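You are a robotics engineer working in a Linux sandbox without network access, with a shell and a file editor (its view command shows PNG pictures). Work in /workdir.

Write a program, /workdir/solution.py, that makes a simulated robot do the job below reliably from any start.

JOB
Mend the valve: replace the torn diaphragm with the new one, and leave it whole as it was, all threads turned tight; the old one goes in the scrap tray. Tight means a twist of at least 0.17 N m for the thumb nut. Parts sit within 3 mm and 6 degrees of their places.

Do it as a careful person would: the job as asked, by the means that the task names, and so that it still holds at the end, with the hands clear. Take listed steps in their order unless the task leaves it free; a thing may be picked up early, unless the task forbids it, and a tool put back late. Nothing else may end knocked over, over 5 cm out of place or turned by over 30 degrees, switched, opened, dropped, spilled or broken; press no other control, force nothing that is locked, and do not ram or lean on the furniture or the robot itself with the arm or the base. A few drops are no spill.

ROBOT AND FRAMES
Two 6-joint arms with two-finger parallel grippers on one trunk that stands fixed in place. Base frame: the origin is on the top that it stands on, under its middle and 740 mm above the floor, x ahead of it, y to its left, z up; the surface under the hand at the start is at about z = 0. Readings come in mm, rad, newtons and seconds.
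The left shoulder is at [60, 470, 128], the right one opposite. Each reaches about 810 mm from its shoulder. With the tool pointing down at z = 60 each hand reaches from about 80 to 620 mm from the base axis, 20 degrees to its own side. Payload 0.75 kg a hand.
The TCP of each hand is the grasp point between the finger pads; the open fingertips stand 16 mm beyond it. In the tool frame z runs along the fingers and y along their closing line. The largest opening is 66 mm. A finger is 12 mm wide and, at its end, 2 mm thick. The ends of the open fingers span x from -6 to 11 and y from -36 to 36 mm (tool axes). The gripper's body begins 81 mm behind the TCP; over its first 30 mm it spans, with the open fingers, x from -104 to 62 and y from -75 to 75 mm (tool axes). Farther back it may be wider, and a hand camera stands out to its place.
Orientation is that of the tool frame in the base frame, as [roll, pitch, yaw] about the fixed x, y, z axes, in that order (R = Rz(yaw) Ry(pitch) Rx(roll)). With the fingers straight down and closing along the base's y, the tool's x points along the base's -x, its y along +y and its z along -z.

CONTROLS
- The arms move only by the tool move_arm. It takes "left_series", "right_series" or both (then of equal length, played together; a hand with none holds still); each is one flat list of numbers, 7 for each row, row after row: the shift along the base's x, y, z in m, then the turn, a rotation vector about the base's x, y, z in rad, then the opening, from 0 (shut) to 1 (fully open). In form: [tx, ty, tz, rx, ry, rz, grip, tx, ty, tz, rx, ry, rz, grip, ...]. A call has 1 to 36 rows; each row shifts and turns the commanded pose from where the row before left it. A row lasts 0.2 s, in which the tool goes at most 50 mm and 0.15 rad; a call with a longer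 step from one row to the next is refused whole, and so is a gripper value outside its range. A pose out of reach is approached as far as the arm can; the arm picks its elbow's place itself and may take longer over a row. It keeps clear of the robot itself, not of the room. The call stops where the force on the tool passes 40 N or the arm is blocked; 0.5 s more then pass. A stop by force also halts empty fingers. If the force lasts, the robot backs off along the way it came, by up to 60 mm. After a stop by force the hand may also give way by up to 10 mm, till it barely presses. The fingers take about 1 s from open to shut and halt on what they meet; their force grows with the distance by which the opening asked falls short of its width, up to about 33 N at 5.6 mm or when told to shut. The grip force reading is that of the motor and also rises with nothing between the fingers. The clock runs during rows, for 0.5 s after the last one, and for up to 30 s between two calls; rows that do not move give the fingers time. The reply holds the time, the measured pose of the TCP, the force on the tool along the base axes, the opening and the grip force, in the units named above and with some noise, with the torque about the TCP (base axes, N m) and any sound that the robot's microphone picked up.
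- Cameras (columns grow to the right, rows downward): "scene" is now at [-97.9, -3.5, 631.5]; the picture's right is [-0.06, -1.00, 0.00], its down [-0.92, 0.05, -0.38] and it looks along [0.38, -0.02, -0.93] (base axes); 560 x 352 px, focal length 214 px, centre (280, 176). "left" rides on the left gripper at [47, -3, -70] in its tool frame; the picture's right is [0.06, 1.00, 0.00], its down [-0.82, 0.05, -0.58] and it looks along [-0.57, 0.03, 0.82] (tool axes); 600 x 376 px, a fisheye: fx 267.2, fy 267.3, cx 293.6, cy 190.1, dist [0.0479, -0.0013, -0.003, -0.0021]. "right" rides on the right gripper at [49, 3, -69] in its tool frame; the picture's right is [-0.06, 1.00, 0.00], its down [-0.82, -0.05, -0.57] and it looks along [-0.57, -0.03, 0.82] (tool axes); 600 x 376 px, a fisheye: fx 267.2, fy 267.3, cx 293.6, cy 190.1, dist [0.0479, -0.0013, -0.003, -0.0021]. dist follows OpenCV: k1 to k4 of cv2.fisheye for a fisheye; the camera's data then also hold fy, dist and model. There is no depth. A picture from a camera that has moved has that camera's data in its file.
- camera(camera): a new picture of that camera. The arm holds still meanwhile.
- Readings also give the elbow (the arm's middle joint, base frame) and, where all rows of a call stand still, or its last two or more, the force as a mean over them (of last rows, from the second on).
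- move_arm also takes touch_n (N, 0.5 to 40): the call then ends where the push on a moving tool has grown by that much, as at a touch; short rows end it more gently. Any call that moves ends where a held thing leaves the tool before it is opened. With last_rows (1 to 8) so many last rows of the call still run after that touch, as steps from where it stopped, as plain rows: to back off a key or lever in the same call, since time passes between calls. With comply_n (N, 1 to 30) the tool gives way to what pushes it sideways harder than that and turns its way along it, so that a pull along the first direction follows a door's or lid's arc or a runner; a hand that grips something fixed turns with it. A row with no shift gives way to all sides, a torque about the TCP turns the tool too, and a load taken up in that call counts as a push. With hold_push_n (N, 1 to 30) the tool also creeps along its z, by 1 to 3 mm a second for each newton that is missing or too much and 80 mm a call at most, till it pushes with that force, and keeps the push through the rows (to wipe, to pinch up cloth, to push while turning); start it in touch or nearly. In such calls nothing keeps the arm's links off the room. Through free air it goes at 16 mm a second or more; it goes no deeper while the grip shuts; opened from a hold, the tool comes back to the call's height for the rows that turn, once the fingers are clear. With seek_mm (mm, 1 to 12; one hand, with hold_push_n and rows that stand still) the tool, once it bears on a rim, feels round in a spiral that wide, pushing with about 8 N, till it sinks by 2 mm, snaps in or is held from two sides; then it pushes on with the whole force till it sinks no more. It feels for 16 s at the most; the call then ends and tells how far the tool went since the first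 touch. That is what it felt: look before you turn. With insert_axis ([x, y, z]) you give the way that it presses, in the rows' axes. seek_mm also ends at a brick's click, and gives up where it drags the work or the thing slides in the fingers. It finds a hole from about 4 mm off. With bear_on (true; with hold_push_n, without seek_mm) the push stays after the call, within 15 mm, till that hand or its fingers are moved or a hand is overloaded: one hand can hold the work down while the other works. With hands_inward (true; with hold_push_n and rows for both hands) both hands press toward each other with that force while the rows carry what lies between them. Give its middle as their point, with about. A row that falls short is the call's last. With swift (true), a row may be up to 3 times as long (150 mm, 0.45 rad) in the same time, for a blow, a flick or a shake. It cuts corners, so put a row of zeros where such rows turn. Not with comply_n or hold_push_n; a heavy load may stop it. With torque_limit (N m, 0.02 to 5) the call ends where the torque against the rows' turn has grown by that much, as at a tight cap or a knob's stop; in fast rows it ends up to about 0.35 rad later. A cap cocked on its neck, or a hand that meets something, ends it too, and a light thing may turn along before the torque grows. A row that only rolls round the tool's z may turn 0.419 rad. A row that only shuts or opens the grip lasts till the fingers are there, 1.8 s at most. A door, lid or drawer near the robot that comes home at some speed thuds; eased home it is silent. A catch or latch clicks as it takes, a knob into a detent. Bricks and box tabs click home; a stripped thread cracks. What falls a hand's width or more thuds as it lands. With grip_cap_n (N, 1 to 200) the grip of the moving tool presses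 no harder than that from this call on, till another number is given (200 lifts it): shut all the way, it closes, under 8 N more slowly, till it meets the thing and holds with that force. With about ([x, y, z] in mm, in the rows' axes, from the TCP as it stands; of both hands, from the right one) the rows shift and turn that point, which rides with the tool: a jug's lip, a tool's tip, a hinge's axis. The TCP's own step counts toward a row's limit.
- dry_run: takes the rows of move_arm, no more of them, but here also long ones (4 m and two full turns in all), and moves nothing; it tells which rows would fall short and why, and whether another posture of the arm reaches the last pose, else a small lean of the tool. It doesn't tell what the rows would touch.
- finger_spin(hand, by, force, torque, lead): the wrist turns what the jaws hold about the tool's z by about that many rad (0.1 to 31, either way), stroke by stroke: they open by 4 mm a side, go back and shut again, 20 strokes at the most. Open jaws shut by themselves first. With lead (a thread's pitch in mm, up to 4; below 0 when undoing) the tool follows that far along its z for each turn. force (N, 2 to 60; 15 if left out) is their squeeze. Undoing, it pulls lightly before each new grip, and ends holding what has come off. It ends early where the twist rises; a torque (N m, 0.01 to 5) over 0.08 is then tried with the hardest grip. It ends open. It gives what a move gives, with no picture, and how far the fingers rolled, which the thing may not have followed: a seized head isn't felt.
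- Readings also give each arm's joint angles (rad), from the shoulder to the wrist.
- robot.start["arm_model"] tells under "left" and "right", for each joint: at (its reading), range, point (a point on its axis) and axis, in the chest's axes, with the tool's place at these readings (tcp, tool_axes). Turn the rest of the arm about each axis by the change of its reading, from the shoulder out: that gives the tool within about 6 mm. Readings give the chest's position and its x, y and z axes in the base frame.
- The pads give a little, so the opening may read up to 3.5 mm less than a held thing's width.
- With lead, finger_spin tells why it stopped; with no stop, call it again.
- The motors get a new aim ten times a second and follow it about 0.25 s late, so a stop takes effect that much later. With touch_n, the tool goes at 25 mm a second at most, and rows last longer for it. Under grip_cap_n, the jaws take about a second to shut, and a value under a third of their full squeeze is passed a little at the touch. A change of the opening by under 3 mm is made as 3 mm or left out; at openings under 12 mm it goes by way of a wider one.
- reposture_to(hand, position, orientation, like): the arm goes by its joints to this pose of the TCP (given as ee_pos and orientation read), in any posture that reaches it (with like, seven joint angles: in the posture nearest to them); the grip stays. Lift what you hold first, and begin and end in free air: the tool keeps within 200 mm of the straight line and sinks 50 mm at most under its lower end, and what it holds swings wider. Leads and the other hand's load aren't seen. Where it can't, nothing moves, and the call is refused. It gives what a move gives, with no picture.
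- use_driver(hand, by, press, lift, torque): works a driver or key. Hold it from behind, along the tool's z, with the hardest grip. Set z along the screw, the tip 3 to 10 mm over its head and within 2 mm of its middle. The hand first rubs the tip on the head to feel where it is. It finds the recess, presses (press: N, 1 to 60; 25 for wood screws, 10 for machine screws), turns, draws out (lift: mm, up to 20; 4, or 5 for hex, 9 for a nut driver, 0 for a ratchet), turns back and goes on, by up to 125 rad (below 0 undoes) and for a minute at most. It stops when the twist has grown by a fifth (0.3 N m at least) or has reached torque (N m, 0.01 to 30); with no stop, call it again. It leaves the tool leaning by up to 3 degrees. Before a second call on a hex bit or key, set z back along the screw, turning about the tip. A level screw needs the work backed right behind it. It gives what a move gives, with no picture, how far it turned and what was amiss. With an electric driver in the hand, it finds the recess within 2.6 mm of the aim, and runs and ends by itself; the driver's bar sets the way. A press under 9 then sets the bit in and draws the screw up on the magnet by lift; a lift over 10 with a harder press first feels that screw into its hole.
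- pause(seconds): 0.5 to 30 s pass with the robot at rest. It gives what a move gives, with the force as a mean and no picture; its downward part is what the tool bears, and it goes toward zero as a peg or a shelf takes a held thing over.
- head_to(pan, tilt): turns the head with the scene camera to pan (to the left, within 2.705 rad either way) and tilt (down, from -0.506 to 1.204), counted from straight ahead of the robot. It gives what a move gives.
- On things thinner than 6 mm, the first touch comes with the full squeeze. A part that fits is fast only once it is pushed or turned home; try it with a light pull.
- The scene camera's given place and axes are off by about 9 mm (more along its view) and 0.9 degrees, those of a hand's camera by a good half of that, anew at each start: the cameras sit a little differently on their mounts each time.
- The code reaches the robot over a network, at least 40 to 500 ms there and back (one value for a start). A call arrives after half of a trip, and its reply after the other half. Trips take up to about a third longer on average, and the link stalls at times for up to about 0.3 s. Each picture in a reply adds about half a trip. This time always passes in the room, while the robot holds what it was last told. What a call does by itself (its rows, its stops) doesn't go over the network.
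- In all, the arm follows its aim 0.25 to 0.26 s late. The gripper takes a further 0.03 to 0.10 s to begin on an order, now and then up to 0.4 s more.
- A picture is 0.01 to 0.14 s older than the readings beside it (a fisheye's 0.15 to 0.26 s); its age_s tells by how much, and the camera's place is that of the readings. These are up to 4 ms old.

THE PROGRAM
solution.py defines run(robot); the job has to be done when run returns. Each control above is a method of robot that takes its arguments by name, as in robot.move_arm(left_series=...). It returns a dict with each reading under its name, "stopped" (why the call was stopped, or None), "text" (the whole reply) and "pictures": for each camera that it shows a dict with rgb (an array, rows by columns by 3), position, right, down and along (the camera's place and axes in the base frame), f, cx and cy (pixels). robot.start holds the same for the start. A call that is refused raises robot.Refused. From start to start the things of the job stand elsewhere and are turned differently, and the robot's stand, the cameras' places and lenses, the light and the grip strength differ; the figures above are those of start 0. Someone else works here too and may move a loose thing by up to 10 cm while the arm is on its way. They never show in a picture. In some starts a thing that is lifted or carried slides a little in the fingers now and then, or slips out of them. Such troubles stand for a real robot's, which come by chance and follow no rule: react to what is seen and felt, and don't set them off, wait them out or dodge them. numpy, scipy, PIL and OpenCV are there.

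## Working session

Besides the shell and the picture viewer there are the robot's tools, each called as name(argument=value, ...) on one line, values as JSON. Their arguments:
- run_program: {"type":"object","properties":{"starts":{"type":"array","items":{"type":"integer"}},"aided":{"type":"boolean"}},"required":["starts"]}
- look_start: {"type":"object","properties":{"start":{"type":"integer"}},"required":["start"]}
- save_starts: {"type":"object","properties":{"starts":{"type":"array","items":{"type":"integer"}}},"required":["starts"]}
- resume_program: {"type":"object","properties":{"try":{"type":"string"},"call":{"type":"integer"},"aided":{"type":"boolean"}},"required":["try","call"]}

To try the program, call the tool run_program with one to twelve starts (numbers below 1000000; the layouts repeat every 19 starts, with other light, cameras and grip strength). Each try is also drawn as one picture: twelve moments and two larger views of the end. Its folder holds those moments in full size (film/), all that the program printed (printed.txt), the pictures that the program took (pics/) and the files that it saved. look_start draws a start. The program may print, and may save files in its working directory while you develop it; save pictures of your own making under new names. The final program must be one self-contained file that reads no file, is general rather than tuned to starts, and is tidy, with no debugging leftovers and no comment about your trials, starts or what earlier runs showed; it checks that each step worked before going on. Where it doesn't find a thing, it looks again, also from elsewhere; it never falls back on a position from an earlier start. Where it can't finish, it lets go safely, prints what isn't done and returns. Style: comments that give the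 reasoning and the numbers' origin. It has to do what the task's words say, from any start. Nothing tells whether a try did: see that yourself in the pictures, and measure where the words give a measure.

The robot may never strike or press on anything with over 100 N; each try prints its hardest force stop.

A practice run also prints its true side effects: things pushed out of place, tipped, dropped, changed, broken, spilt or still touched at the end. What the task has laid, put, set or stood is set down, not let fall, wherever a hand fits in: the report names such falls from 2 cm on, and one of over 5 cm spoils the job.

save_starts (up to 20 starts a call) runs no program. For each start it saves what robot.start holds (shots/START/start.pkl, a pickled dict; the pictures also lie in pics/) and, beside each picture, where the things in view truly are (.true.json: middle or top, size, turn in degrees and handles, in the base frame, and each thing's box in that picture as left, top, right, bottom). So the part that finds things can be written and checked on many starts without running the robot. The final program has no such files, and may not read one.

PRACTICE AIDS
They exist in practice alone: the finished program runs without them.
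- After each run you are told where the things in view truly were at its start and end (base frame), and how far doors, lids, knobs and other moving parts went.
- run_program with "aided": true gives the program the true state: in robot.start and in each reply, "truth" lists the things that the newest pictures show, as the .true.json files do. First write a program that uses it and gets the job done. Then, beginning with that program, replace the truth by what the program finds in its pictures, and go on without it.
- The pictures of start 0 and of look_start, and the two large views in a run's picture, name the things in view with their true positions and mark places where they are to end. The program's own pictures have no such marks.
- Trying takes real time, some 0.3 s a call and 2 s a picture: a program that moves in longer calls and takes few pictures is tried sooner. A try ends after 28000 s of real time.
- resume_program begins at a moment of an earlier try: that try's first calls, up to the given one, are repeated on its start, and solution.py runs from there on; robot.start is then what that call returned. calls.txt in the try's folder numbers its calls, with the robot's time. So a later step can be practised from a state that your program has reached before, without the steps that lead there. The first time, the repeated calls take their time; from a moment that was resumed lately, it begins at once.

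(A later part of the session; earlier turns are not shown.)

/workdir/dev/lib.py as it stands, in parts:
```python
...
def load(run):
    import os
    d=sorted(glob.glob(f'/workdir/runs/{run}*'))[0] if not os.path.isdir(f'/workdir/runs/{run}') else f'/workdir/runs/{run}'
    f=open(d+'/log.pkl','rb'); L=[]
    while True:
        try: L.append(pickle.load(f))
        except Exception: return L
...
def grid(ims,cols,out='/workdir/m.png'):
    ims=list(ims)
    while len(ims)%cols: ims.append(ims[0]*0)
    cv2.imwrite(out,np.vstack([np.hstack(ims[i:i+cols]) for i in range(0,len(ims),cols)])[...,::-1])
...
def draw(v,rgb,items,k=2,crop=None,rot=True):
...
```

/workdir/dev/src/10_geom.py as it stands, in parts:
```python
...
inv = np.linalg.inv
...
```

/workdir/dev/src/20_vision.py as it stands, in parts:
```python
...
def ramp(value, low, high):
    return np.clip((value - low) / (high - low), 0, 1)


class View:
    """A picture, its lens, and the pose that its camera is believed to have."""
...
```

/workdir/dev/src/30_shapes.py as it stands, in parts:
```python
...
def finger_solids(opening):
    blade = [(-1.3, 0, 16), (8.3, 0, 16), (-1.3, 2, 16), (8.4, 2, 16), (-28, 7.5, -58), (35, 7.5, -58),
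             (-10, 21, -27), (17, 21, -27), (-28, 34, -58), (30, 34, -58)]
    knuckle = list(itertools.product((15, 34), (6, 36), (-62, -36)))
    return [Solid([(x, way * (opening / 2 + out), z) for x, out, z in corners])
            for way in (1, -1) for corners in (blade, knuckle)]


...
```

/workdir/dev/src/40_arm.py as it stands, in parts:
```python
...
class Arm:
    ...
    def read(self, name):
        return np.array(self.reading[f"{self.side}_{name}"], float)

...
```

```bash
cd /workdir/dev && cat src/60_job.py; cat dbg.py lib.py resume.py
```

```text
# --------------------------------------------------------------------- job

RECESS = 6.0  # its depth, which is the diaphragm's thickness
THREAD = 6.0  # a nut rises by this much, 1 mm a turn, and then rests loose on the stud's plain end
STROKE = 44 * DEG  # to either side; farther round, a finger would meet the solenoid


class Job(Bench):
    def survey(self):
        """Get the arms out of the picture and find the valve, the leaflet, the tray and the new diaphragm."""
        for arm in self.arms:
            arm.go(arm.within_reach(at_height(arm.tool, 340)))  # well over the leaflet, which is 265 mm high
            self.rest(arm)
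        for view in self.overviews():
            place = best_of(sightings(view, Valve(), NUT_SEAT, (20, 20, 15, 0.01, 0.01, 0.1)), 0.55)
            if place is not None:
                break
        else:
            raise Trouble("the valve is nowhere to be seen")
        self.head_error = place[2, 3]
        place = upright(*place[:2, 3], 0, yaw_of(place))
        TRACE("valve", place[:3, 3], yaw_of(place) / DEG, self.head_error)
        self.body = self.add(Body, place, True)
        self.bonnet = self.add(Bonnet, raised(place, BODY_TOP), True)
        self.nuts = [self.add(Nut, place @ upright(x, y, NUT_SEAT), True) for x, y in STUDS]
        self.spring = self.add(Spring, raised(place, BODY_TOP))
        self.torn = self.add(TornDiaphragm, raised(place, BODY_TOP - RECESS))
        self.new, self.tray = self.add(NewDiaphragm, self.torn.seat), self.add(Tray, place)
        unseen = [self.new, self.tray]
        leaflet = None
        for view in self.overviews():
            unseen = [thing for thing in unseen if not self.spot(view, thing)]
            if leaflet is None:
                leaflet = best_of(leaflet_sightings(view), 0.6)
            if leaflet is not None and not unseen:
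                break
        if leaflet is not None:
            self.add(Leaflet, upright(*leaflet[:2, 3], 0, yaw_of(leaflet)))
            TRACE("leaflet", (leaflet @ pose((96.5, 0, 0)))[:3, 3])
        self.arm, self.helper = sorted(self.arms, key=lambda arm: norm(arm.shoulder - place[:3, 3]))
        for arm in (self.helper, self.arm):
            self.calibrate(arm)

    def calibrate(self, arm):
        """Find how the hand camera sits, from the fingers, and then the arm's errors, from the valve."""
        best = 0.0
        for yaw in np.array([-70, 70, 0]) * DEG * np.sign(arm.shoulder[1]):
            self.travel(arm, pointing_down((arm.shoulder[0] + 220, arm.shoulder[1], 200), yaw, -0.3))
            shots = [(width, arm.look()) for width in map(arm.grip, (20, 50))]
            mount, share = mount_from_fingers(shots, arm.given_mount)
            TRACE("mount", arm.side, dg(between(arm.given_mount, mount)), share)
            if share > best:
                arm.mount, best = mount, share
            if best > 0.9:
                break
        here = self.body.place
        bearing = arm.bearing(here[:3, 3])
        arm.opening = WIDEST
        for yaw in bearing + np.array([0, 60, -60]) * DEG:
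            eye = at_height(here, 200)[:3, 3] - 60 * np.array([np.cos(yaw), np.sin(yaw), 0])
            self.travel(arm, arm.within_reach(pointing_down(eye, yaw)))
            if arm.fixes:
                self.look(arm)
                continue
            place = best_of(sightings(arm.look(), Valve(), NUT_SEAT, (10, 10, 10, 0.06, 0.06, 0.06)), 0.55)
            if place is not None:
                arm.learn(here @ inv(same_way(place, here, Bonnet.period)) @ arm.tool)
        TRACE("calibrated", arm.joint_error / DEG, arm.stand_error[:3], dg(arm.local_error))
        if not arm.fixes:
            raise Trouble(f"the {arm.side} hand's camera does not show the valve")

    def spot(self, view, thing):
        """Look for a loose thing anywhere in the picture; of several alike, it is the one not accounted for."""
        shape = thing.shape
        others = [other.place for other in self.things if other.shape is shape and other is not thing]
        for place, share in sightings(self.veil(view, [thing]), shape, 8):
            if share > 0.7 and all(norm((place - other)[:2, 3]) > 20 for other in others):
                thing.place = same_way(upright(*place[:2, 3], 0, yaw_of(place)), thing.place, shape.period)
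                TRACE("spot", shape.name, place[:3, 3], share)
                return True
        return False

    def find(self, arm, view, thing):
        """Look for a thing that is not where it was: in this picture, then from the head, then around."""
        if self.spot(view, thing) or self.spot(self.overview(), thing):
            return
        self.rest(arm)
        if not any(self.spot(view, thing) for view in self.overviews()):
            raise Trouble(f"the {thing.shape.name} is nowhere to be seen")

    def reach_for(self, arm, thing, lean=0.0, turns=ROUND):
        """Bring the open fingers over a thing, looking again on arrival; give the pose that grips it."""
        shape, hold = thing.shape, in_fingers(thing.shape, lean)
        above = shape.height - shape.grip_height + 15
        arm.opening = shape.width + 14
        for _ in range(5):
            expected = thing.place
            tool, _ = self.best_tool(arm, thing, expected, hold, turns)
            if tool is None:
                raise Trouble(f"the {thing.shape.name} is out of the {arm.side} hand's reach")
            self.travel(arm, raised(tool, above))
            view = self.look(arm)
            if not (thing.fitted or self.measure(view, thing)):
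                self.find(arm, view, thing)
            elif norm((thing.place - expected)[:3, 3]) < 8:
                return pose((thing.place - expected)[:3, 3]) @ tool
        raise Trouble(f"the {thing.shape.name} is not where it was seen")

    def close_on(self, arm, thing, tool):
        """Go down around a thing and shut the fingers; tell whether they hold it."""
        arm.settle(at_height(tool, arm.tool[2, 3]), 3 * FINE)
        arm.go(raised(tool, 1), 8)
        arm.settle(tool, 1.5 * FINE)
        hold = inv(arm.tool) @ thing.place
        if abs(arm.grip(0) - thing.shape.width) < 3:
            arm.load, arm.hold, thing.fitted = thing, pose((0, -hold[1, 3], 0)) @ hold, False
        TRACE("closed", thing.shape.name, arm.width, arm.read("wrist_force"), dg(between(arm.tool, tool)))
        return arm.load is thing

    def let_go(self, arm, by=30):
        thing, arm.load = arm.load, None
        arm.grip(min(arm.width + 12, WIDEST))
        arm.go(raised(arm.tool, by), 10)
        return thing

    def take(self, arm, thing, lean=0.0):
        for _ in range(4):
            if self.close_on(arm, thing, self.reach_for(arm, thing, lean)):
                arm.go(raised(arm.tool, 35), 5)
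                return self.look(arm)
            arm.grip(thing.shape.width + 14)
            self.let_go(arm)
        raise Trouble(f"the fingers do not get hold of the {thing.shape.name}")

    def bring(self, arm, place, above, turns=ROUND):
        """Carry the load over a place and look again; give that place, turned the way the load will stand."""
        tool, _ = self.best_tool(arm, arm.load, place, arm.hold, turns, above)
        if tool is None:
            raise Trouble(f"the {arm.side} hand cannot bring the {arm.load.shape.name} to its place")
        place = tool @ arm.hold
        self.travel(arm, raised(tool, above))
        return place, self.look(arm)

    def set_down(self, arm, place):
        arm.settle(raised(place, 8) @ inv(arm.hold), 3 * FINE)
        height = arm.load.place[2, 3] - place[2, 3]
        arm.lower(height - 4, height + 5)
        thing = self.let_go(arm, arm.load.shape.height - arm.load.shape.grip_height + 25)
        thing.place = upright(*thing.place[:2, 3], place[2, 3], yaw_of(thing.place))
        return self.measure(self.look(arm), thing)

    def park(self, arm):
        turns = (0.0,) if arm.load.shape.period else ROUND
        place, _ = self.bring(arm, self.free_spot(arm, arm.load, turns), 20, turns)
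        self.set_down(arm, place)

    def mate(self, arm, seat, depth):
        """Lower the load onto its seat, which it enters depth mm higher up, and let go of it there."""
        thing = arm.load
        seat, _ = self.bring(arm, seat, depth + 15, (0.0,) if thing.shape.period else ROUND)
        # The fits have about 1 mm of play. Should it catch on the rim, try around in a widening spiral.
        for attempt in range(14):
            aside = 0.5 * np.sqrt(attempt) * np.array([np.cos(2.4 * attempt), np.sin(2.4 * attempt), 0])
            ready = pose(aside) @ raised(seat, depth + 3)
            arm.settle(raised(ready, 2) @ inv(arm.hold), 2 * FINE)
            self.look(arm)
            arm.settle(ready @ inv(arm.hold), FINE * (0.7, 0.7, 1, 1, 1, 1))
            height = thing.place[2, 3] - seat[2, 3] - depth
            arm.lower(height - 1.5, height + 3.5)
            self.look(arm)
            TRACE("MOUTH", thing.shape.name, attempt, dg(between(seat, thing.place)), TRUE(thing))
            if thing.place[2, 3] < seat[2, 3] + depth - 2:
                if depth > 10:
                    arm.go(raised(seat, 5) @ inv(arm.hold), 3)
                height = thing.place[2, 3] - seat[2, 3]
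                arm.lower(height - 1.5, height + 2)
                self.look(arm)
                TRACE("SEAT", dg(between(seat, thing.place)), arm.read("wrist_force"), TRUE(thing))
                if thing.place[2, 3] < seat[2, 3] + 2:
                    break
            arm.go(raised(ready, 4) @ inv(arm.hold), 5)
        else:
            raise Trouble(f"the {thing.shape.name} does not go into its place")
        self.let_go(arm, thing.shape.height - thing.shape.grip_height + 20)
        thing.place = seat
        self.measure(self.look(arm), thing)
        thing.fitted = True

    def strokes(self, nut):
        """The headings between which the hand can turn this nut."""
        inward = self.body.place[:3, 3] - nut.seat[:3, 3]
        middle = np.arctan2(inward[1], inward[0])
        roll = wrap(middle - self.arm.bearing(nut.seat[:3, 3] - self.arm.stand_error[:3])) + self.arm.joint_error[5]
        return middle + max(-STROKE, -MOST_ROLL - roll), middle + min(STROKE, MOST_ROLL - roll)

    def on_nut(self, nut, yaw):
        """The tool pose on a nut; its axis is set so that the nut is amid the pads in mid stroke."""
        middle = np.mean(self.strokes(nut))
        return upright(*nut.place[:3, 3], middle) @ inv(in_fingers(Nut)) @ pose(turn=(0, 0, middle - yaw))

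    def straddle(self, nut, yaw):
        arm, tool = self.arm, self.on_nut(nut, yaw)
        arm.opening = Nut.width + 9
        self.travel(arm, raised(tool, 25))
        self.look(arm)
        arm.settle(raised(tool, 16), 2 * FINE)
        arm.go(raised(tool, 1), 8)
        nut.fitted = False

    def gauge(self, nut):
        """How far up its stud the nut is seen to be."""
        self.arm.play([STILL])
        view = self.veil(self.look(self.arm), [nut, self.body])
        place, share = fit(view, Nut, nut.place, (0.2, 0.2, 2, 0.003, 0.003, 0.003))
        TRACE("gauge", nut.place[2, 3], place[2, 3], share, TRUE(nut))
        if share < 0.5:
            raise Trouble("a nut is not on its stud")
        nut.place = at_height(nut.seat, place[2, 3])
        return place[2, 3] - NUT_SEAT

    def stroke(self, nut, start, angle, step=0.41, **options):
        """Grip the nut, turn it, open and turn back; tell whether the turn was stopped."""
        arm, tool = self.arm, self.on_nut(nut, start)
        if (abs(between(arm.tool, tool)) > FINE * (3.5, 3.5, 2, 3, 3, 4)).any():
            arm.settle(tool, FINE * (2, 2, 1.2, 2, 2, 2))
        arm.opening = 0
        stopped = arm.play([STILL] + arm.roll(angle, step), **options)
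        turned = wrap(yaw_of(arm.tool) - start)
        TRACE(" stroke", nut.place[2, 3], turned / DEG, between(arm.tool, tool)[:3], arm.width, arm.read("wrist_force"), arm.read("wrist_torque")[2])
        nut.place = at_height(nut.seat, np.clip(nut.place[2, 3] + turned / (2 * np.pi), NUT_SEAT, NUT_SEAT + THREAD))
        arm.opening = Nut.width + 8
        arm.play([STILL] + arm.roll(-turned if stopped else -angle))
        return stopped

    def unscrew(self, nut):
        arm, (start, end) = self.arm, self.strokes(nut)
        self.straddle(nut, start)
        for _ in range(12):
            risen = self.gauge(nut)
            for _ in range(int(np.clip(THREAD - risen, 0.5, 2) * 2 * np.pi / (end - start)) + 1):
                self.stroke(nut, start, end - start)
            if risen < THREAD - 0.3:
                continue
            tool = self.on_nut(nut, (start + end) / 2)
            arm.go(tool)
            if self.close_on(arm, nut, tool):
                # A nut that still hangs on its thread holds the hand back by 2 N for each mm.
                for _ in range(4):
                    arm.play([np.r_[0, 0, 2, 0, 0, 0]] * 2 + [STILL])
                    if arm.read("wrist_force")[2] < -13:
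                        break
                else:
                    arm.go(raised(tool, 25), 5)
                    return self.look(arm)
                arm.go(tool, 5)
            arm.load = None
            arm.grip(Nut.width + 8)
        raise Trouble("a nut does not come off")

    def carrier(self, thing, place):
        """The arm, and the least lean of its hand, with which a thing can be both taken and put down."""
        for lean in np.arange(0, 41, 8) * DEG:
            plans = [(sum(self.best_tool(arm, thing, end, in_fingers(thing.shape, way * lean), rise=55)[1]
                          for end in (thing.place, place)) + 300 * (arm is self.helper), arm, way * lean)
                     for arm in self.arms for way in ((1, -1) if lean else (1,))]
            cost, arm, lean = min(plans, key=lambda plan: plan[0])
            TRACE("carrier", [(round(p[0], 0), p[1].side, round(p[2] / DEG)) for p in plans])
            if cost < np.inf:
                return arm, lean
        raise Trouble(f"neither hand reaches both the {thing.shape.name} and its place")

    def remove_nuts(self):
        for nut in self.nuts:
            self.unscrew(nut)
            self.park(self.arm)

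    def remove_bonnet(self):
        self.take(self.arm, self.bonnet)
        self.body.shape = OpenBody
        self.park(self.arm)

    def remove_spring(self):
        self.take(self.arm, self.spring)
        self.park(self.arm)

    def scrap_torn(self):
        self.spot(self.overview(), self.tray)
        arm, lean = self.carrier(self.torn, raised(self.tray.place, Tray.floor))
        self.take(arm, self.torn, lean)
        place, view = self.bring(arm, raised(self.tray.place, Tray.floor), 40)
        self.measure(view, self.tray)
        self.set_down(arm, upright(*raised(self.tray.place, Tray.floor)[:3, 3], yaw_of(place)))

    def fit_new(self):
        self.spot(self.overview(), self.new)
        arm, lean = self.carrier(self.new, self.new.seat)
        self.take(arm, self.new, lean)
        self.mate(arm, self.new.seat, RECESS)

    def fit_spring(self):
        self.take(self.arm, self.spring)
        self.mate(self.arm, at_height(self.new.place, BODY_TOP), NewDiaphragm.height - RECESS)

    def fit_bonnet(self):
        self.take(self.arm, self.bonnet)
        self.mate(self.arm, self.bonnet.seat, STUD_TOP - BODY_TOP)
        self.body.shape = Body

    def steps(self):
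        return [self.survey, self.remove_nuts, self.remove_bonnet, self.remove_spring, self.scrap_torn,
                self.fit_new, self.fit_spring, self.fit_bonnet]

# ---- development only
import pickle, sys, time
np.set_printoptions(precision=2,suppress=True,linewidth=220)
def dg(t): return np.r_[t[:3],t[3:]/DEG]
_tf=open('trace.txt','w'); _lf=open('log.pkl','wb'); _n=[0,0.0]
def TRACE(*a):
    print(f'[{_n[0]} {_n[1]:.0f}s]',*[round(float(x),3) if isinstance(x,(float,np.floating)) else x for x in a],file=_tf,flush=True)
def KEEP(*a): pickle.dump((_n[0],)+a,_lf); _lf.flush()
class Spy:
    def __init__(s,r): s._r=r; s.start=r.start; s.Refused=r.Refused; s.truth=r.start.get('truth'); KEEP('start',{},r.start)
    def __getattr__(s,k):
        f=getattr(s._r,k)
        def g(**kw):
            r=f(**kw); _n[0]+=1; _n[1]=r.get('t',_n[1]); KEEP(k,kw,r)
            if r.get('truth'): s.truth=r['truth']
            ex={a:b for a,b in r.items() if not a.startswith(('left','right','chest','head','stops so','stopped in')) and a not in('text','t','truth','pictures','taken') and b}
            if ex: TRACE('   reply',k,ex)
            return r
        return g
_J=[None]
def TRUE(thing):
    job=_J[0]; T=job.robot.truth or []; off=job.__dict__.get('offset',np.zeros(3)); c=apply(thing.place,(0,0,thing.shape.height/2))+off
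    T=[t for t in T if thing.shape.name in t['name'] and 'centre' in t]
    if not T: return ''
    t=min(T,key=lambda t:norm(t['centre']-c)); return f"TRUE {t['centre']} yaw {t['yaw']} tilt {t['tilt']} mine {c.round(1)}"
def freeze(job):
    ids={id(t):('T',i) for i,t in enumerate(job.things)}; ids.update({id(a):('A',i) for i,a in enumerate(job.arms)})
    def enc(v):
        if id(v) in ids: return ('@ref',)+ids[id(v)]
        if isinstance(v,type): return ('@cls',v.__name__)
        if isinstance(v,list): return [enc(x) for x in v]
        return v
    d=lambda o:{k:enc(v) for k,v in o.__dict__.items() if k not in('robot','reading')}
    return dict(job=d(job),arms=[d(a) for a in job.arms],things=[d(t) for t in job.things])
def thaw(job,S):
    things=[Thing(None,None) for _ in S['things']]; arms=job.arms
    def dec(v):
        if isinstance(v,tuple) and len(v) and isinstance(v[0],str) and v[0]=='@ref': return (things if v[1]=='T' else arms)[v[2]]
        if isinstance(v,tuple) and len(v) and isinstance(v[0],str) and v[0]=='@cls': return globals()[v[1]]
        if isinstance(v,list): return [dec(x) for x in v]
        return v
    for o,d in zip([job]+arms+things,[S['job']]+S['arms']+S['things']): o.__dict__.update({k:dec(v) for k,v in d.items()})
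RESUME=None
def devrun(robot,steps):
    robot=Spy(robot); job=_J[0]=Job(robot); first=0
    if RESUME:
        import base64,zlib
        first,_n[0],S=pickle.loads(zlib.decompress(base64.b64decode(RESUME))); thaw(job,S)
    for k,step in enumerate(steps(job)):
        if k<first: continue
        KEEP('state',k,freeze(job)); TRACE('=== STEP',k,step.__name__,'cpu',time.process_time())
        step()
        if k==0 and robot.start.get('truth'):
            b=[t for t in robot.start['truth'] if 'bonnet' in t['name']][0]; job.offset=(b['centre']-job.body.place[:3,3])*(1,1,0); TRACE('offset',job.offset,[(t['name'],t['centre']) for t in robot.start['truth'] if 'centre' in t and 'nut' not in t['name']])
    KEEP('state',k+1,freeze(job)); TRACE('=== END')
import glob,pickle,json,sys
for _f in sorted(glob.glob('/workdir/dev/src/*.py')): exec(compile(open(_f).read(),_f,'exec'))
np.set_printoptions(precision=2,suppress=True,linewidth=220)
def rd(r,side): return pose(r[side+'_ee_pos'],Rotation.from_euler('xyz',r[side+'_orientation']).as_rotvec())
def dg(t): return np.r_[t[:3],t[3:]/DEG]
def load(run):
    import os
    d=sorted(glob.glob(f'/workdir/runs/{run}*'))[0] if not os.path.isdir(f'/workdir/runs/{run}') else f'/workdir/runs/{run}'
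    f=open(d+'/log.pkl','rb'); L=[]
    while True:
        try: L.append(pickle.load(f))
        except Exception: return L
def TRACE(*a): pass
def br(x,g=0.7): return (255*(x/255.)**g).astype(np.uint8)
def grid(ims,cols,out='/workdir/m.png'):
    ims=list(ims)
    while len(ims)%cols: ims.append(ims[0]*0)
    cv2.imwrite(out,np.vstack([np.hstack(ims[i:i+cols]) for i in range(0,len(ims),cols)])[...,::-1])
def dimfit(VS,make,g0,free=True,reaches=(4,3,2)):
    """make(g)->shape in world frame. linearised fit of dimensions and view poses"""
    names=list(g0); g=np.array([g0[n] for n in names],float); N=len(VS); K=len(g)
    for reach in reaches:
        sh=make(dict(zip(names,g))); alts=[make(dict(zip(names,g+1e-3*e))) for e in np.eye(K)]; Js=[];Es=[]
        for k,v in enumerate(VS):
            M=inv(v.pose); eye=v.pose[:3,3]; o=sh.outline(eye); seen=v.clear(apply(M,o[:,:3]))
            for s in sh.solids: seen&=np.isinf(s.entry(eye,o[:,:3],-.4))
            f,px,n=find_edges(v,o[seen],M,reach); idx=np.flatnonzero(seen)[f]
            r=lambda MM,oo:((v.project(apply(MM,oo[idx,:3]))-px)*n).sum(1)
            e=r(M,o); J=np.zeros((len(e),K+6*N))
            for j,a in enumerate(alts):
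                oo=a.outline(eye)
                if len(oo)==len(o): J[:,j]=(r(M,oo)-e)*1e3
            if free:
                for j in range(6): J[:,K+6*k+j]=(r(M@moved(np.eye(4),np.eye(6)[j]*1e-5),o)-e)*1e5
            Js.append(J);Es.append(e)
        J=np.vstack(Js);e=np.concatenate(Es);x=np.zeros(J.shape[1])
        for sc in (2,1,.5,.35,.35,.35):
            W=J.T/(1+((e+J@x)/sc)**2); x=-np.linalg.solve(W@J+1e-2*np.eye(len(x)),W@e)
        g+=x[:K]
        for k,v in enumerate(VS): v.pose=inv(inv(v.pose)@moved(np.eye(4),x[K+6*k:K+6*k+6]))
    print(dict(zip(names,g.round(2).tolist())),np.median(abs(e+J@x))); return dict(zip(names,g))
def draw(v,rgb,items,k=2,crop=None,rot=True):
    im=cv2.resize(br(rgb),None,fx=k,fy=k,interpolation=cv2.INTER_CUBIC)
    for shape,place in items:
        o=visible_outline(v,shape,place)
        if not len(o): continue
        M=inv(v.pose)@place; f,px,n=find_edges(v,o,M,2); p=v.project(apply(M,o[:,:3])); good=np.zeros(len(o),bool); good[f]=abs(((p[f]-px)*n).sum(1))<.9
        for a,b in zip(p,good): cv2.circle(im,tuple(int(x) for x in np.round((a+.5)*k-.5)),1,(0,255,255) if b else (255,0,255),-1)
    if rot: im=im[::-1,::-1]
    if crop: im=im[int(crop[1]*k):int(crop[3]*k),int(crop[0]*k):int(crop[2]*k)]
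    return np.ascontiguousarray(im)
def KEEP(*a): pass
def TRUE(*a): return ''
# resume.py run step -> writes res.py, prints the call number
from lib import *
import base64,zlib
L=load(sys.argv[1]); e=[e for e in L if e[1]=='state' and e[2]==int(sys.argv[2])][0]
open('/workdir/dev/res.py','w').write('RESUME=%r\n'%base64.b64encode(zlib.compress(pickle.dumps((e[2],e[0],e[3])))).decode()); print('call',e[0])
```

```bash
cd /workdir/runs && ls | tail -5; awk '/=== STEP 3/,0' 013_start0/trace.txt | grep -v "lower" | cut -c1-220 | head -70; tail -5 013_start3/trace.txt | cut -c1-220
```

```text
012_start6
012_start8
013_start0
013_start3
013_start4
[528 767s] === STEP 3 remove_spring cpu 13.204
[528 767s] travel left [256.21  95.46 127.  ] -60.253 height 127.0
[531 771s] aim left [ 0.1  -0.21 -0.36  0.05 -0.13  0.01] 0.891 141
[531 771s] measure spring [ 1.17 -2.49 -6.28  0.13  0.19  0.03] 0.696 [255.89  95.58  63.72]
[533 773s] settle 2 [ 1.1   1.15 -0.57  0.09 -0.14  0.  ]
[535 776s] settle 1 [-0.01 -0.57  0.97 -0.01  0.06  0.44]
[536 777s] closed spring 19.6 [0.6 0.5 0.1] [ 0.09 -0.48  0.98 -0.08  0.15  0.33]
[538 780s] aim left [ 0.11 -0.22  0.14  0.08 -0.1  -0.  ] 0.916 106
[538 780s] hold spring [ 1.94  0.16 -4.27  0.22 -3.18  0.01] 0.667 [ 4.46  0.16 23.76]
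[539 780s] travel left [284.83 316.84  43.48] -30.515 height 130.903
[544 786s] hold spring [-2.46  0.15  1.4  -0.47 -1.11 -0.03] 0.531 [ 2.    0.31 25.16]
[545 788s] settle 1 [-0.12 -0.37  0.53  0.2   0.15 -0.14]
[554 797s] measure spring [-2.36 -0.48 -0.59  0.04 -0.   -0.  ] 0.107 [274.09 322.57  -0.59]
[554 797s] === STEP 4 scrap_torn cpu 13.836
[555 797s] spot scrap tray [ 222.55 -143.98    0.07] 1.0
[555 797s] carrier [(np.float64(inf), 'left', 0), (np.float64(inf), 'right', 0)]
[555 797s] carrier [(np.float64(inf), 'left', 8), (np.float64(inf), 'left', -8), (np.float64(inf), 'right', 8), (np.float64(inf), 'right', -8)]
[555 797s] carrier [(np.float64(inf), 'left', 16), (np.float64(inf), 'left', -16), (np.float64(inf), 'right', 16), (np.float64(inf), 'right', -16)]
[555 797s] carrier [(np.float64(1403.0), 'left', 24), (np.float64(1325.0), 'left', -24), (np.float64(1709.0), 'right', 24), (np.float64(1638.0), 'right', -24)]
[555 797s] travel left [259.31  90.04 116.4 ] -60.253 height 126.397
[559 804s] aim left [ 0.14  0.04  0.06 -0.15  0.28  0.02] 0.913 148
[559 804s] measure torn diaphragm [-0.18  1.29 -0.56 -0.    0.    0.  ] 0.938 [254.54  99.36  63.44]
[560 805s] settle 1 [-0.82 -0.74  3.42 -0.46 -0.39 -0.01]
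[562 807s] settle 1 [ 0.21  0.01  1.54 -0.22 -0.14 -0.16]
[563 808s] closed torn diaphragm 10.3 [-1.9  3.   0.8] [ 0.2   0.11  1.64 -0.22 -0.33  0.01]
[566 812s] travel left [259.13  91.33 115.84] -60.253 height 125.84
[570 815s] aim left [ 0.14 -0.09 -0.14  0.02 -0.07  0.04] 0.907 150
[570 815s] measure torn diaphragm [-0.07  0.01  0.07  0.01 -0.   -0.  ] 0.812 [254.47  99.37  63.52]
[570 815s] settle 0 [ 0.09 -0.44  0.   -0.01  0.11  0.04]
[572 818s] settle 1 [-0.51 -0.48  0.04  0.22 -0.02  0.04]
[573 819s] closed torn diaphragm 10.3 [-2.2  2.8 -0.2] [-0.    0.21  0.13  0.28 -0.11  0.06]
[576 823s] travel left [259.06  91.34 115.91] -60.253 height 125.913
[580 826s] aim left [ 0.1   0.1   0.12  0.04  0.18 -0.02] 0.852 149
[580 826s] measure torn diaphragm [-0.   -0.21  0.28 -0.   -0.   -0.  ] 0.875 [254.47  99.15  63.8 ]
[580 826s] settle 0 [-0.51 -0.24  0.    0.43  0.12 -0.17]
[586 833s] settle 5 [-0.19  0.49 -0.89  0.24  0.21 -0.03]
[587 834s] closed torn diaphragm 10.2 [ 0.1 -0.3  0.1] [-0.29  0.59 -0.99  0.24  0.21 -0.03]
[590 838s] travel left [259.06  91.12 116.2 ] -60.253 height 119.723
[593 840s] aim left [-0.26  0.13 -0.2  -0.07 -0.21  0.02] 0.893 149
[593 840s] measure torn diaphragm [-0.02 -0.08  0.02  0.    0.   -0.  ] 1.0 [254.45  99.07  63.82]
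[593 840s] settle 0 [ 0.44 -0.76  0.    0.15  0.35  0.01]
[595 843s] settle 1 [0.45 0.67 0.94 0.07 0.06 0.  ]
[596 844s] closed torn diaphragm 10.3 [-1.7  3.1  1.1] [ 0.15  0.76  2.25 -0.23 -0.2   0.22]
[74 122s]  stroke 79.426 65.356 [-1.11  1.24 -0.85] 23.8 [-0.5 -4.4  1.9] -0.02
[76 125s] settle 1 [ 0.74 -0.59 -0.85  0.44 -0.07  0.17]
[77 127s]  stroke 79.607 66.06 [-1.08  1.78 -1.02] 22.4 [-1.6 -8.1  9.6] -0.07
[79 131s]  stroke 79.791 66.06 [-0.88  1.89 -0.84] 23.8 [ 0.5 -7.8  8.6] -0.08
[82 133s] gauge 79.974 80.224 0.426 TRUE [132.0, -108.0, 88.0] yaw 110.0 tilt 0 mine [ 131.8 -107.8   87.5]
```

```bash
cd /workdir/dev && cat >> lib.py <<'EOF'
def views(run,lo=0,hi=10**9):
    """hand views with pose: list of (call, View, rgb, things, truth)"""
    L=load(run); out=[]; last=None
    for e in L:
        if e[1]=='camera' and e[2]['camera']!='scene': last=e
        if e[1]=='view' and lo<=e[0]<=hi:
            d=last[3]['pictures'][last[2]['camera']]; v=View(d); v.pose=e[2]; v.mount=e[3]; v.width=e[4]
            v.fingers=v.hiding=[(inv(e[3]),s) for s in finger_solids(round(e[4]))]
            out.append((e[0],v,d['rgb'],e[5],last[3].get('truth')))
    return out
EOF
cat > t10.py <<'EOF'
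from lib import *
V=views('013_start0',528,600)
ims=[]
for n,v,rgb,th,tr in V[:6]:
    print(n,[(t['name'],t.get('centre'),t.get('size'),t.get('tilt')) for t in tr if 'spring' in t['name'] or 'torn' in t['name']])
    ims.append(draw(v,rgb,[],2,(160,60,440,300)))
grid(ims,3)
EOF
python3 t10.py
```

```text
528 [('valve spring', [260.0, 100.0, 83.0], [22.0, 22.0, 26.0], 0), ('torn diaphragm', [260.0, 100.0, 76.0], [58.0, 58.0, 24.0], 0)]
531 [('valve spring', [260.0, 100.0, 83.0], [22.0, 22.0, 26.0], 0), ('torn diaphragm', [260.0, 100.0, 76.0], [58.0, 58.0, 24.0], 0)]
538 [('valve spring', [260.0, 100.0, 111.0], [22.0, 22.0, 26.0], 0), ('torn diaphragm', [260.0, 101.0, 76.0], [58.0, 58.0, 24.0], 0)]
544 [('valve spring', [284.0, 322.0, 34.0], [22.0, 22.0, 26.0], 3), ('torn diaphragm', [260.0, 101.0, 76.0], [58.0, 58.0, 24.0], 0)]
554 [('valve spring', [278.0, 326.0, 13.0], [22.0, 22.0, 26.0], 0), ('torn diaphragm', [260.0, 101.0, 76.0], [58.0, 58.0, 24.0], 0)]
559 [('valve spring', [278.0, 326.0, 13.0], [22.0, 22.0, 26.0], 0), ('torn diaphragm', [260.0, 101.0, 76.0], [58.0, 58.0, 24.0], 0)]
```

View /workdir/m.png

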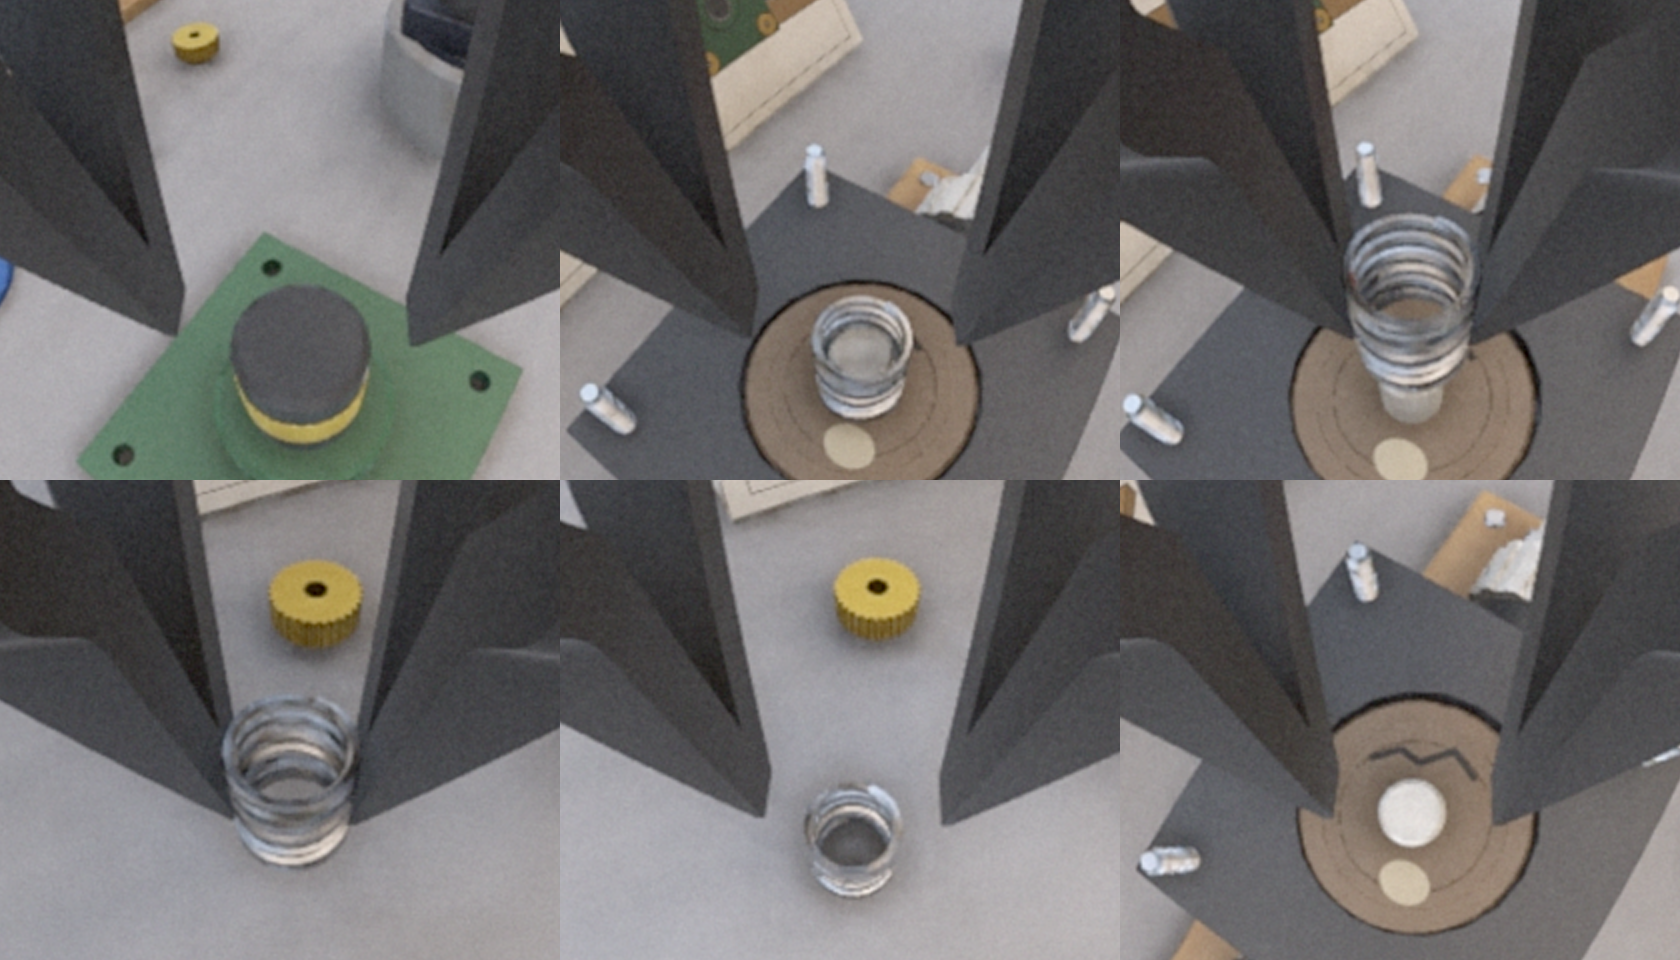

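```bash
cd /workdir/dev && cat > t10.py <<'EOF'
from lib import *
V=views('013_start3',0,600)
ims=[]
for n,v,rgb,th,tr in V[-3:]:
    ims.append(draw(v,rgb,[(globals()[s],p) for s,p in th if s in('Nut','Bonnet','Body')],2,(130,20,470,330)))
grid(ims,3)
EOF
python3 t10.py; grep -v stroke ../runs/013_start3/trace.txt | tail -22 | cut -c1-200
```

```text
[29 46s] aim left [ 0.34 -1.32 -1.32  0.45  0.29 -0.21] 0.916 204
[29 46s] calibrated [ 0.14  0.06 -0.3   1.16 -0.52 -0.93] [ 8.58 -8.26  1.81] [ 0.36 -0.38 -0.7   0.39  0.28 -0.17]
[29 46s] travel left [279.71 470.02 330.  ] -0.0 height 330.0
[31 54s] travel right [ 280.09 -469.98  200.  ] 70.0 height 329.5
[38 64s] mount right [-2.2   3.28  0.35  0.61 -0.69 -0.19] 1.0
[38 64s] travel right [  89.17 -219.13  200.  ] 83.388 height 200.0
[40 67s] travel right [ 144.24 -195.31  200.  ] 143.388 height 200.624
[42 71s] aim right [-0.08  0.09  0.17 -0.17  0.02  0.08] 0.955 267
[42 71s] travel right [  41.   -183.34  200.  ] 23.388 height 200.275
[44 76s] aim right [-0.09 -0.17 -0.4  -0.01 -0.11 -0.01] 0.876 276
[44 76s] calibrated [-0.86 -0.29  0.09  3.45  0.31  1.12] [  8.84 -13.23   0.07] [ 0.07 -0.07 -0.28  0.06 -0.06 -0.04]
[44 76s] offset [-6.07  9.53  0.  ] [('new diaphragm', [313.0, -44.0, 12.0]), ('valve bonnet', [90.0, -150.0, 106.0])]
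[44 76s] === STEP 1 remove_nuts cpu 5.365
[44 76s] travel right [ 135.45 -119.08  126.5 ] -178.783 height 201.068
[48 83s] aim right [-0.17 -0.41  0.05  0.05 -0.23 -0.09] 0.863 161
[49 85s] settle 1 [ 0.02  0.82 -0.95  0.12  0.27 -0.08]
[52 87s] gauge 78.0 77.958 0.593 TRUE [132.0, -108.0, 85.0] yaw 90.0 tilt 0 mine [ 131.8 -107.8   85.5]
[62 104s] settle 2 [-0.58  0.09 -1.16  0.21 -0.02  0.41]
[66 109s] settle 2 [ 0.46 -0.59  1.22  0.04 -0.01  0.14]
[73 121s] settle 1 [ 0.14  0.49 -0.24  0.44 -0.12  0.29]
[76 125s] settle 1 [ 0.74 -0.59 -0.85  0.44 -0.07  0.17]
[82 133s] gauge 79.974 80.224 0.426 TRUE [132.0, -108.0, 88.0] yaw 110.0 tilt 0 mine [ 131.8 -107.8   87.5]
```

View /workdir/m.png

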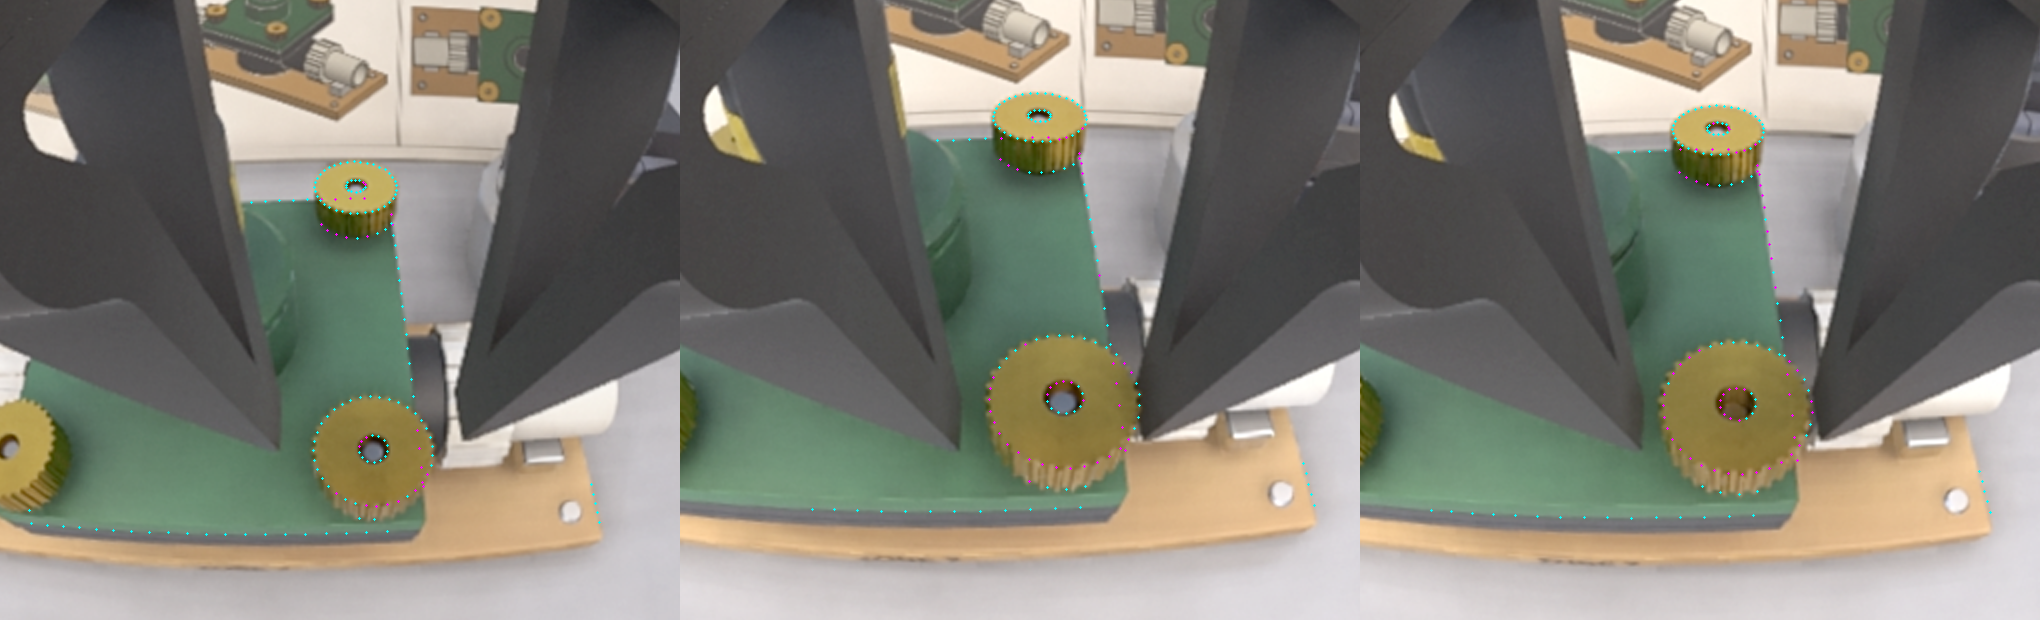

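```bash
cd /workdir/dev && cat > t10.py <<'EOF'
from lib import *
ims=[]
def relief(rgb):
    v=rgb.astype(np.float32).mean(2); v/=np.median(v[:188])
    g=cv2.GaussianBlur(v,(0,0),0.8)
    m=np.hypot(cv2.Sobel(g,-1,1,0),cv2.Sobel(g,-1,0,1))/8
    n=np.median(m[:188]); print(n)
    m=cv2.morphologyEx(m,cv2.MORPH_CLOSE,cv2.getStructuringElement(cv2.MORPH_ELLIPSE,(7,7)))
    return ramp(m,0.012+n,0.04+n)
for run in('013_start0','013_start4'):
  L=load(run); a=[e[0] for e in L if e[1]=='state']
  V=views(run,a[3]+1,a[4])
  for n,v,rgb,th,tr in V[-3:]:
    ims.append(draw(v,rgb,[],2,(220,100,380,280)))
    ims.append(draw(v,np.dstack([(relief(rgb)*255).astype(np.uint8)]*3),[],2,(220,100,380,280)))
grid(ims,6)
EOF
python3 t10.py
```

```text
0.0094715785
0.006617662
0.006205242
0.011329802
0.0057702586
0.0060055535
```

View /workdir/m.png

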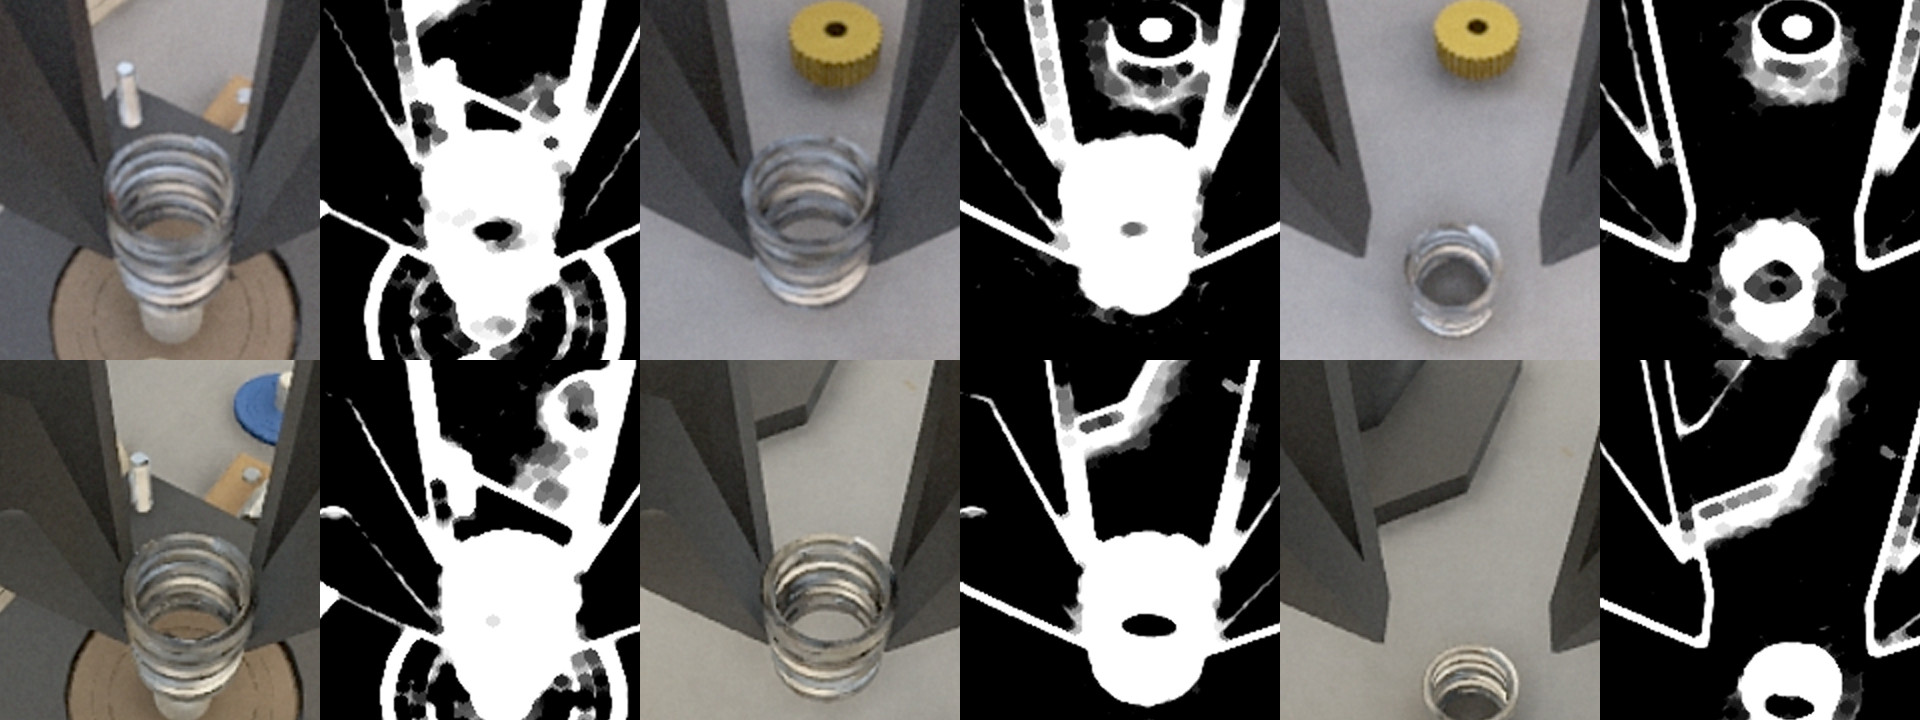

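```bash
cd /workdir/dev && python3 - <<'EOF'
import re
s=open('t10.py').read()
a=s.index('def relief'); b=s.index('for run')
s=s[:a]+'''def relief(rgb):
    v=rgb.astype(np.float32).mean(2); v/=np.median(v[:188])
    g=cv2.GaussianBlur(v,(0,0),0.7); k=cv2.getStructuringElement(cv2.MORPH_ELLIPSE,(9,9))
    m=cv2.morphologyEx(g,cv2.MORPH_CLOSE,k)-cv2.morphologyEx(g,cv2.MORPH_OPEN,k)
    n=np.median(m[:188]); print(n)
    return ramp(m,0,0.3)
'''+s[b:]
open('t10.py','w').write(s)
EOF
python3 t10.py
```

```text
0.025293946
0.020715982
0.018116057
0.028154433
0.016233563
0.017380595
```

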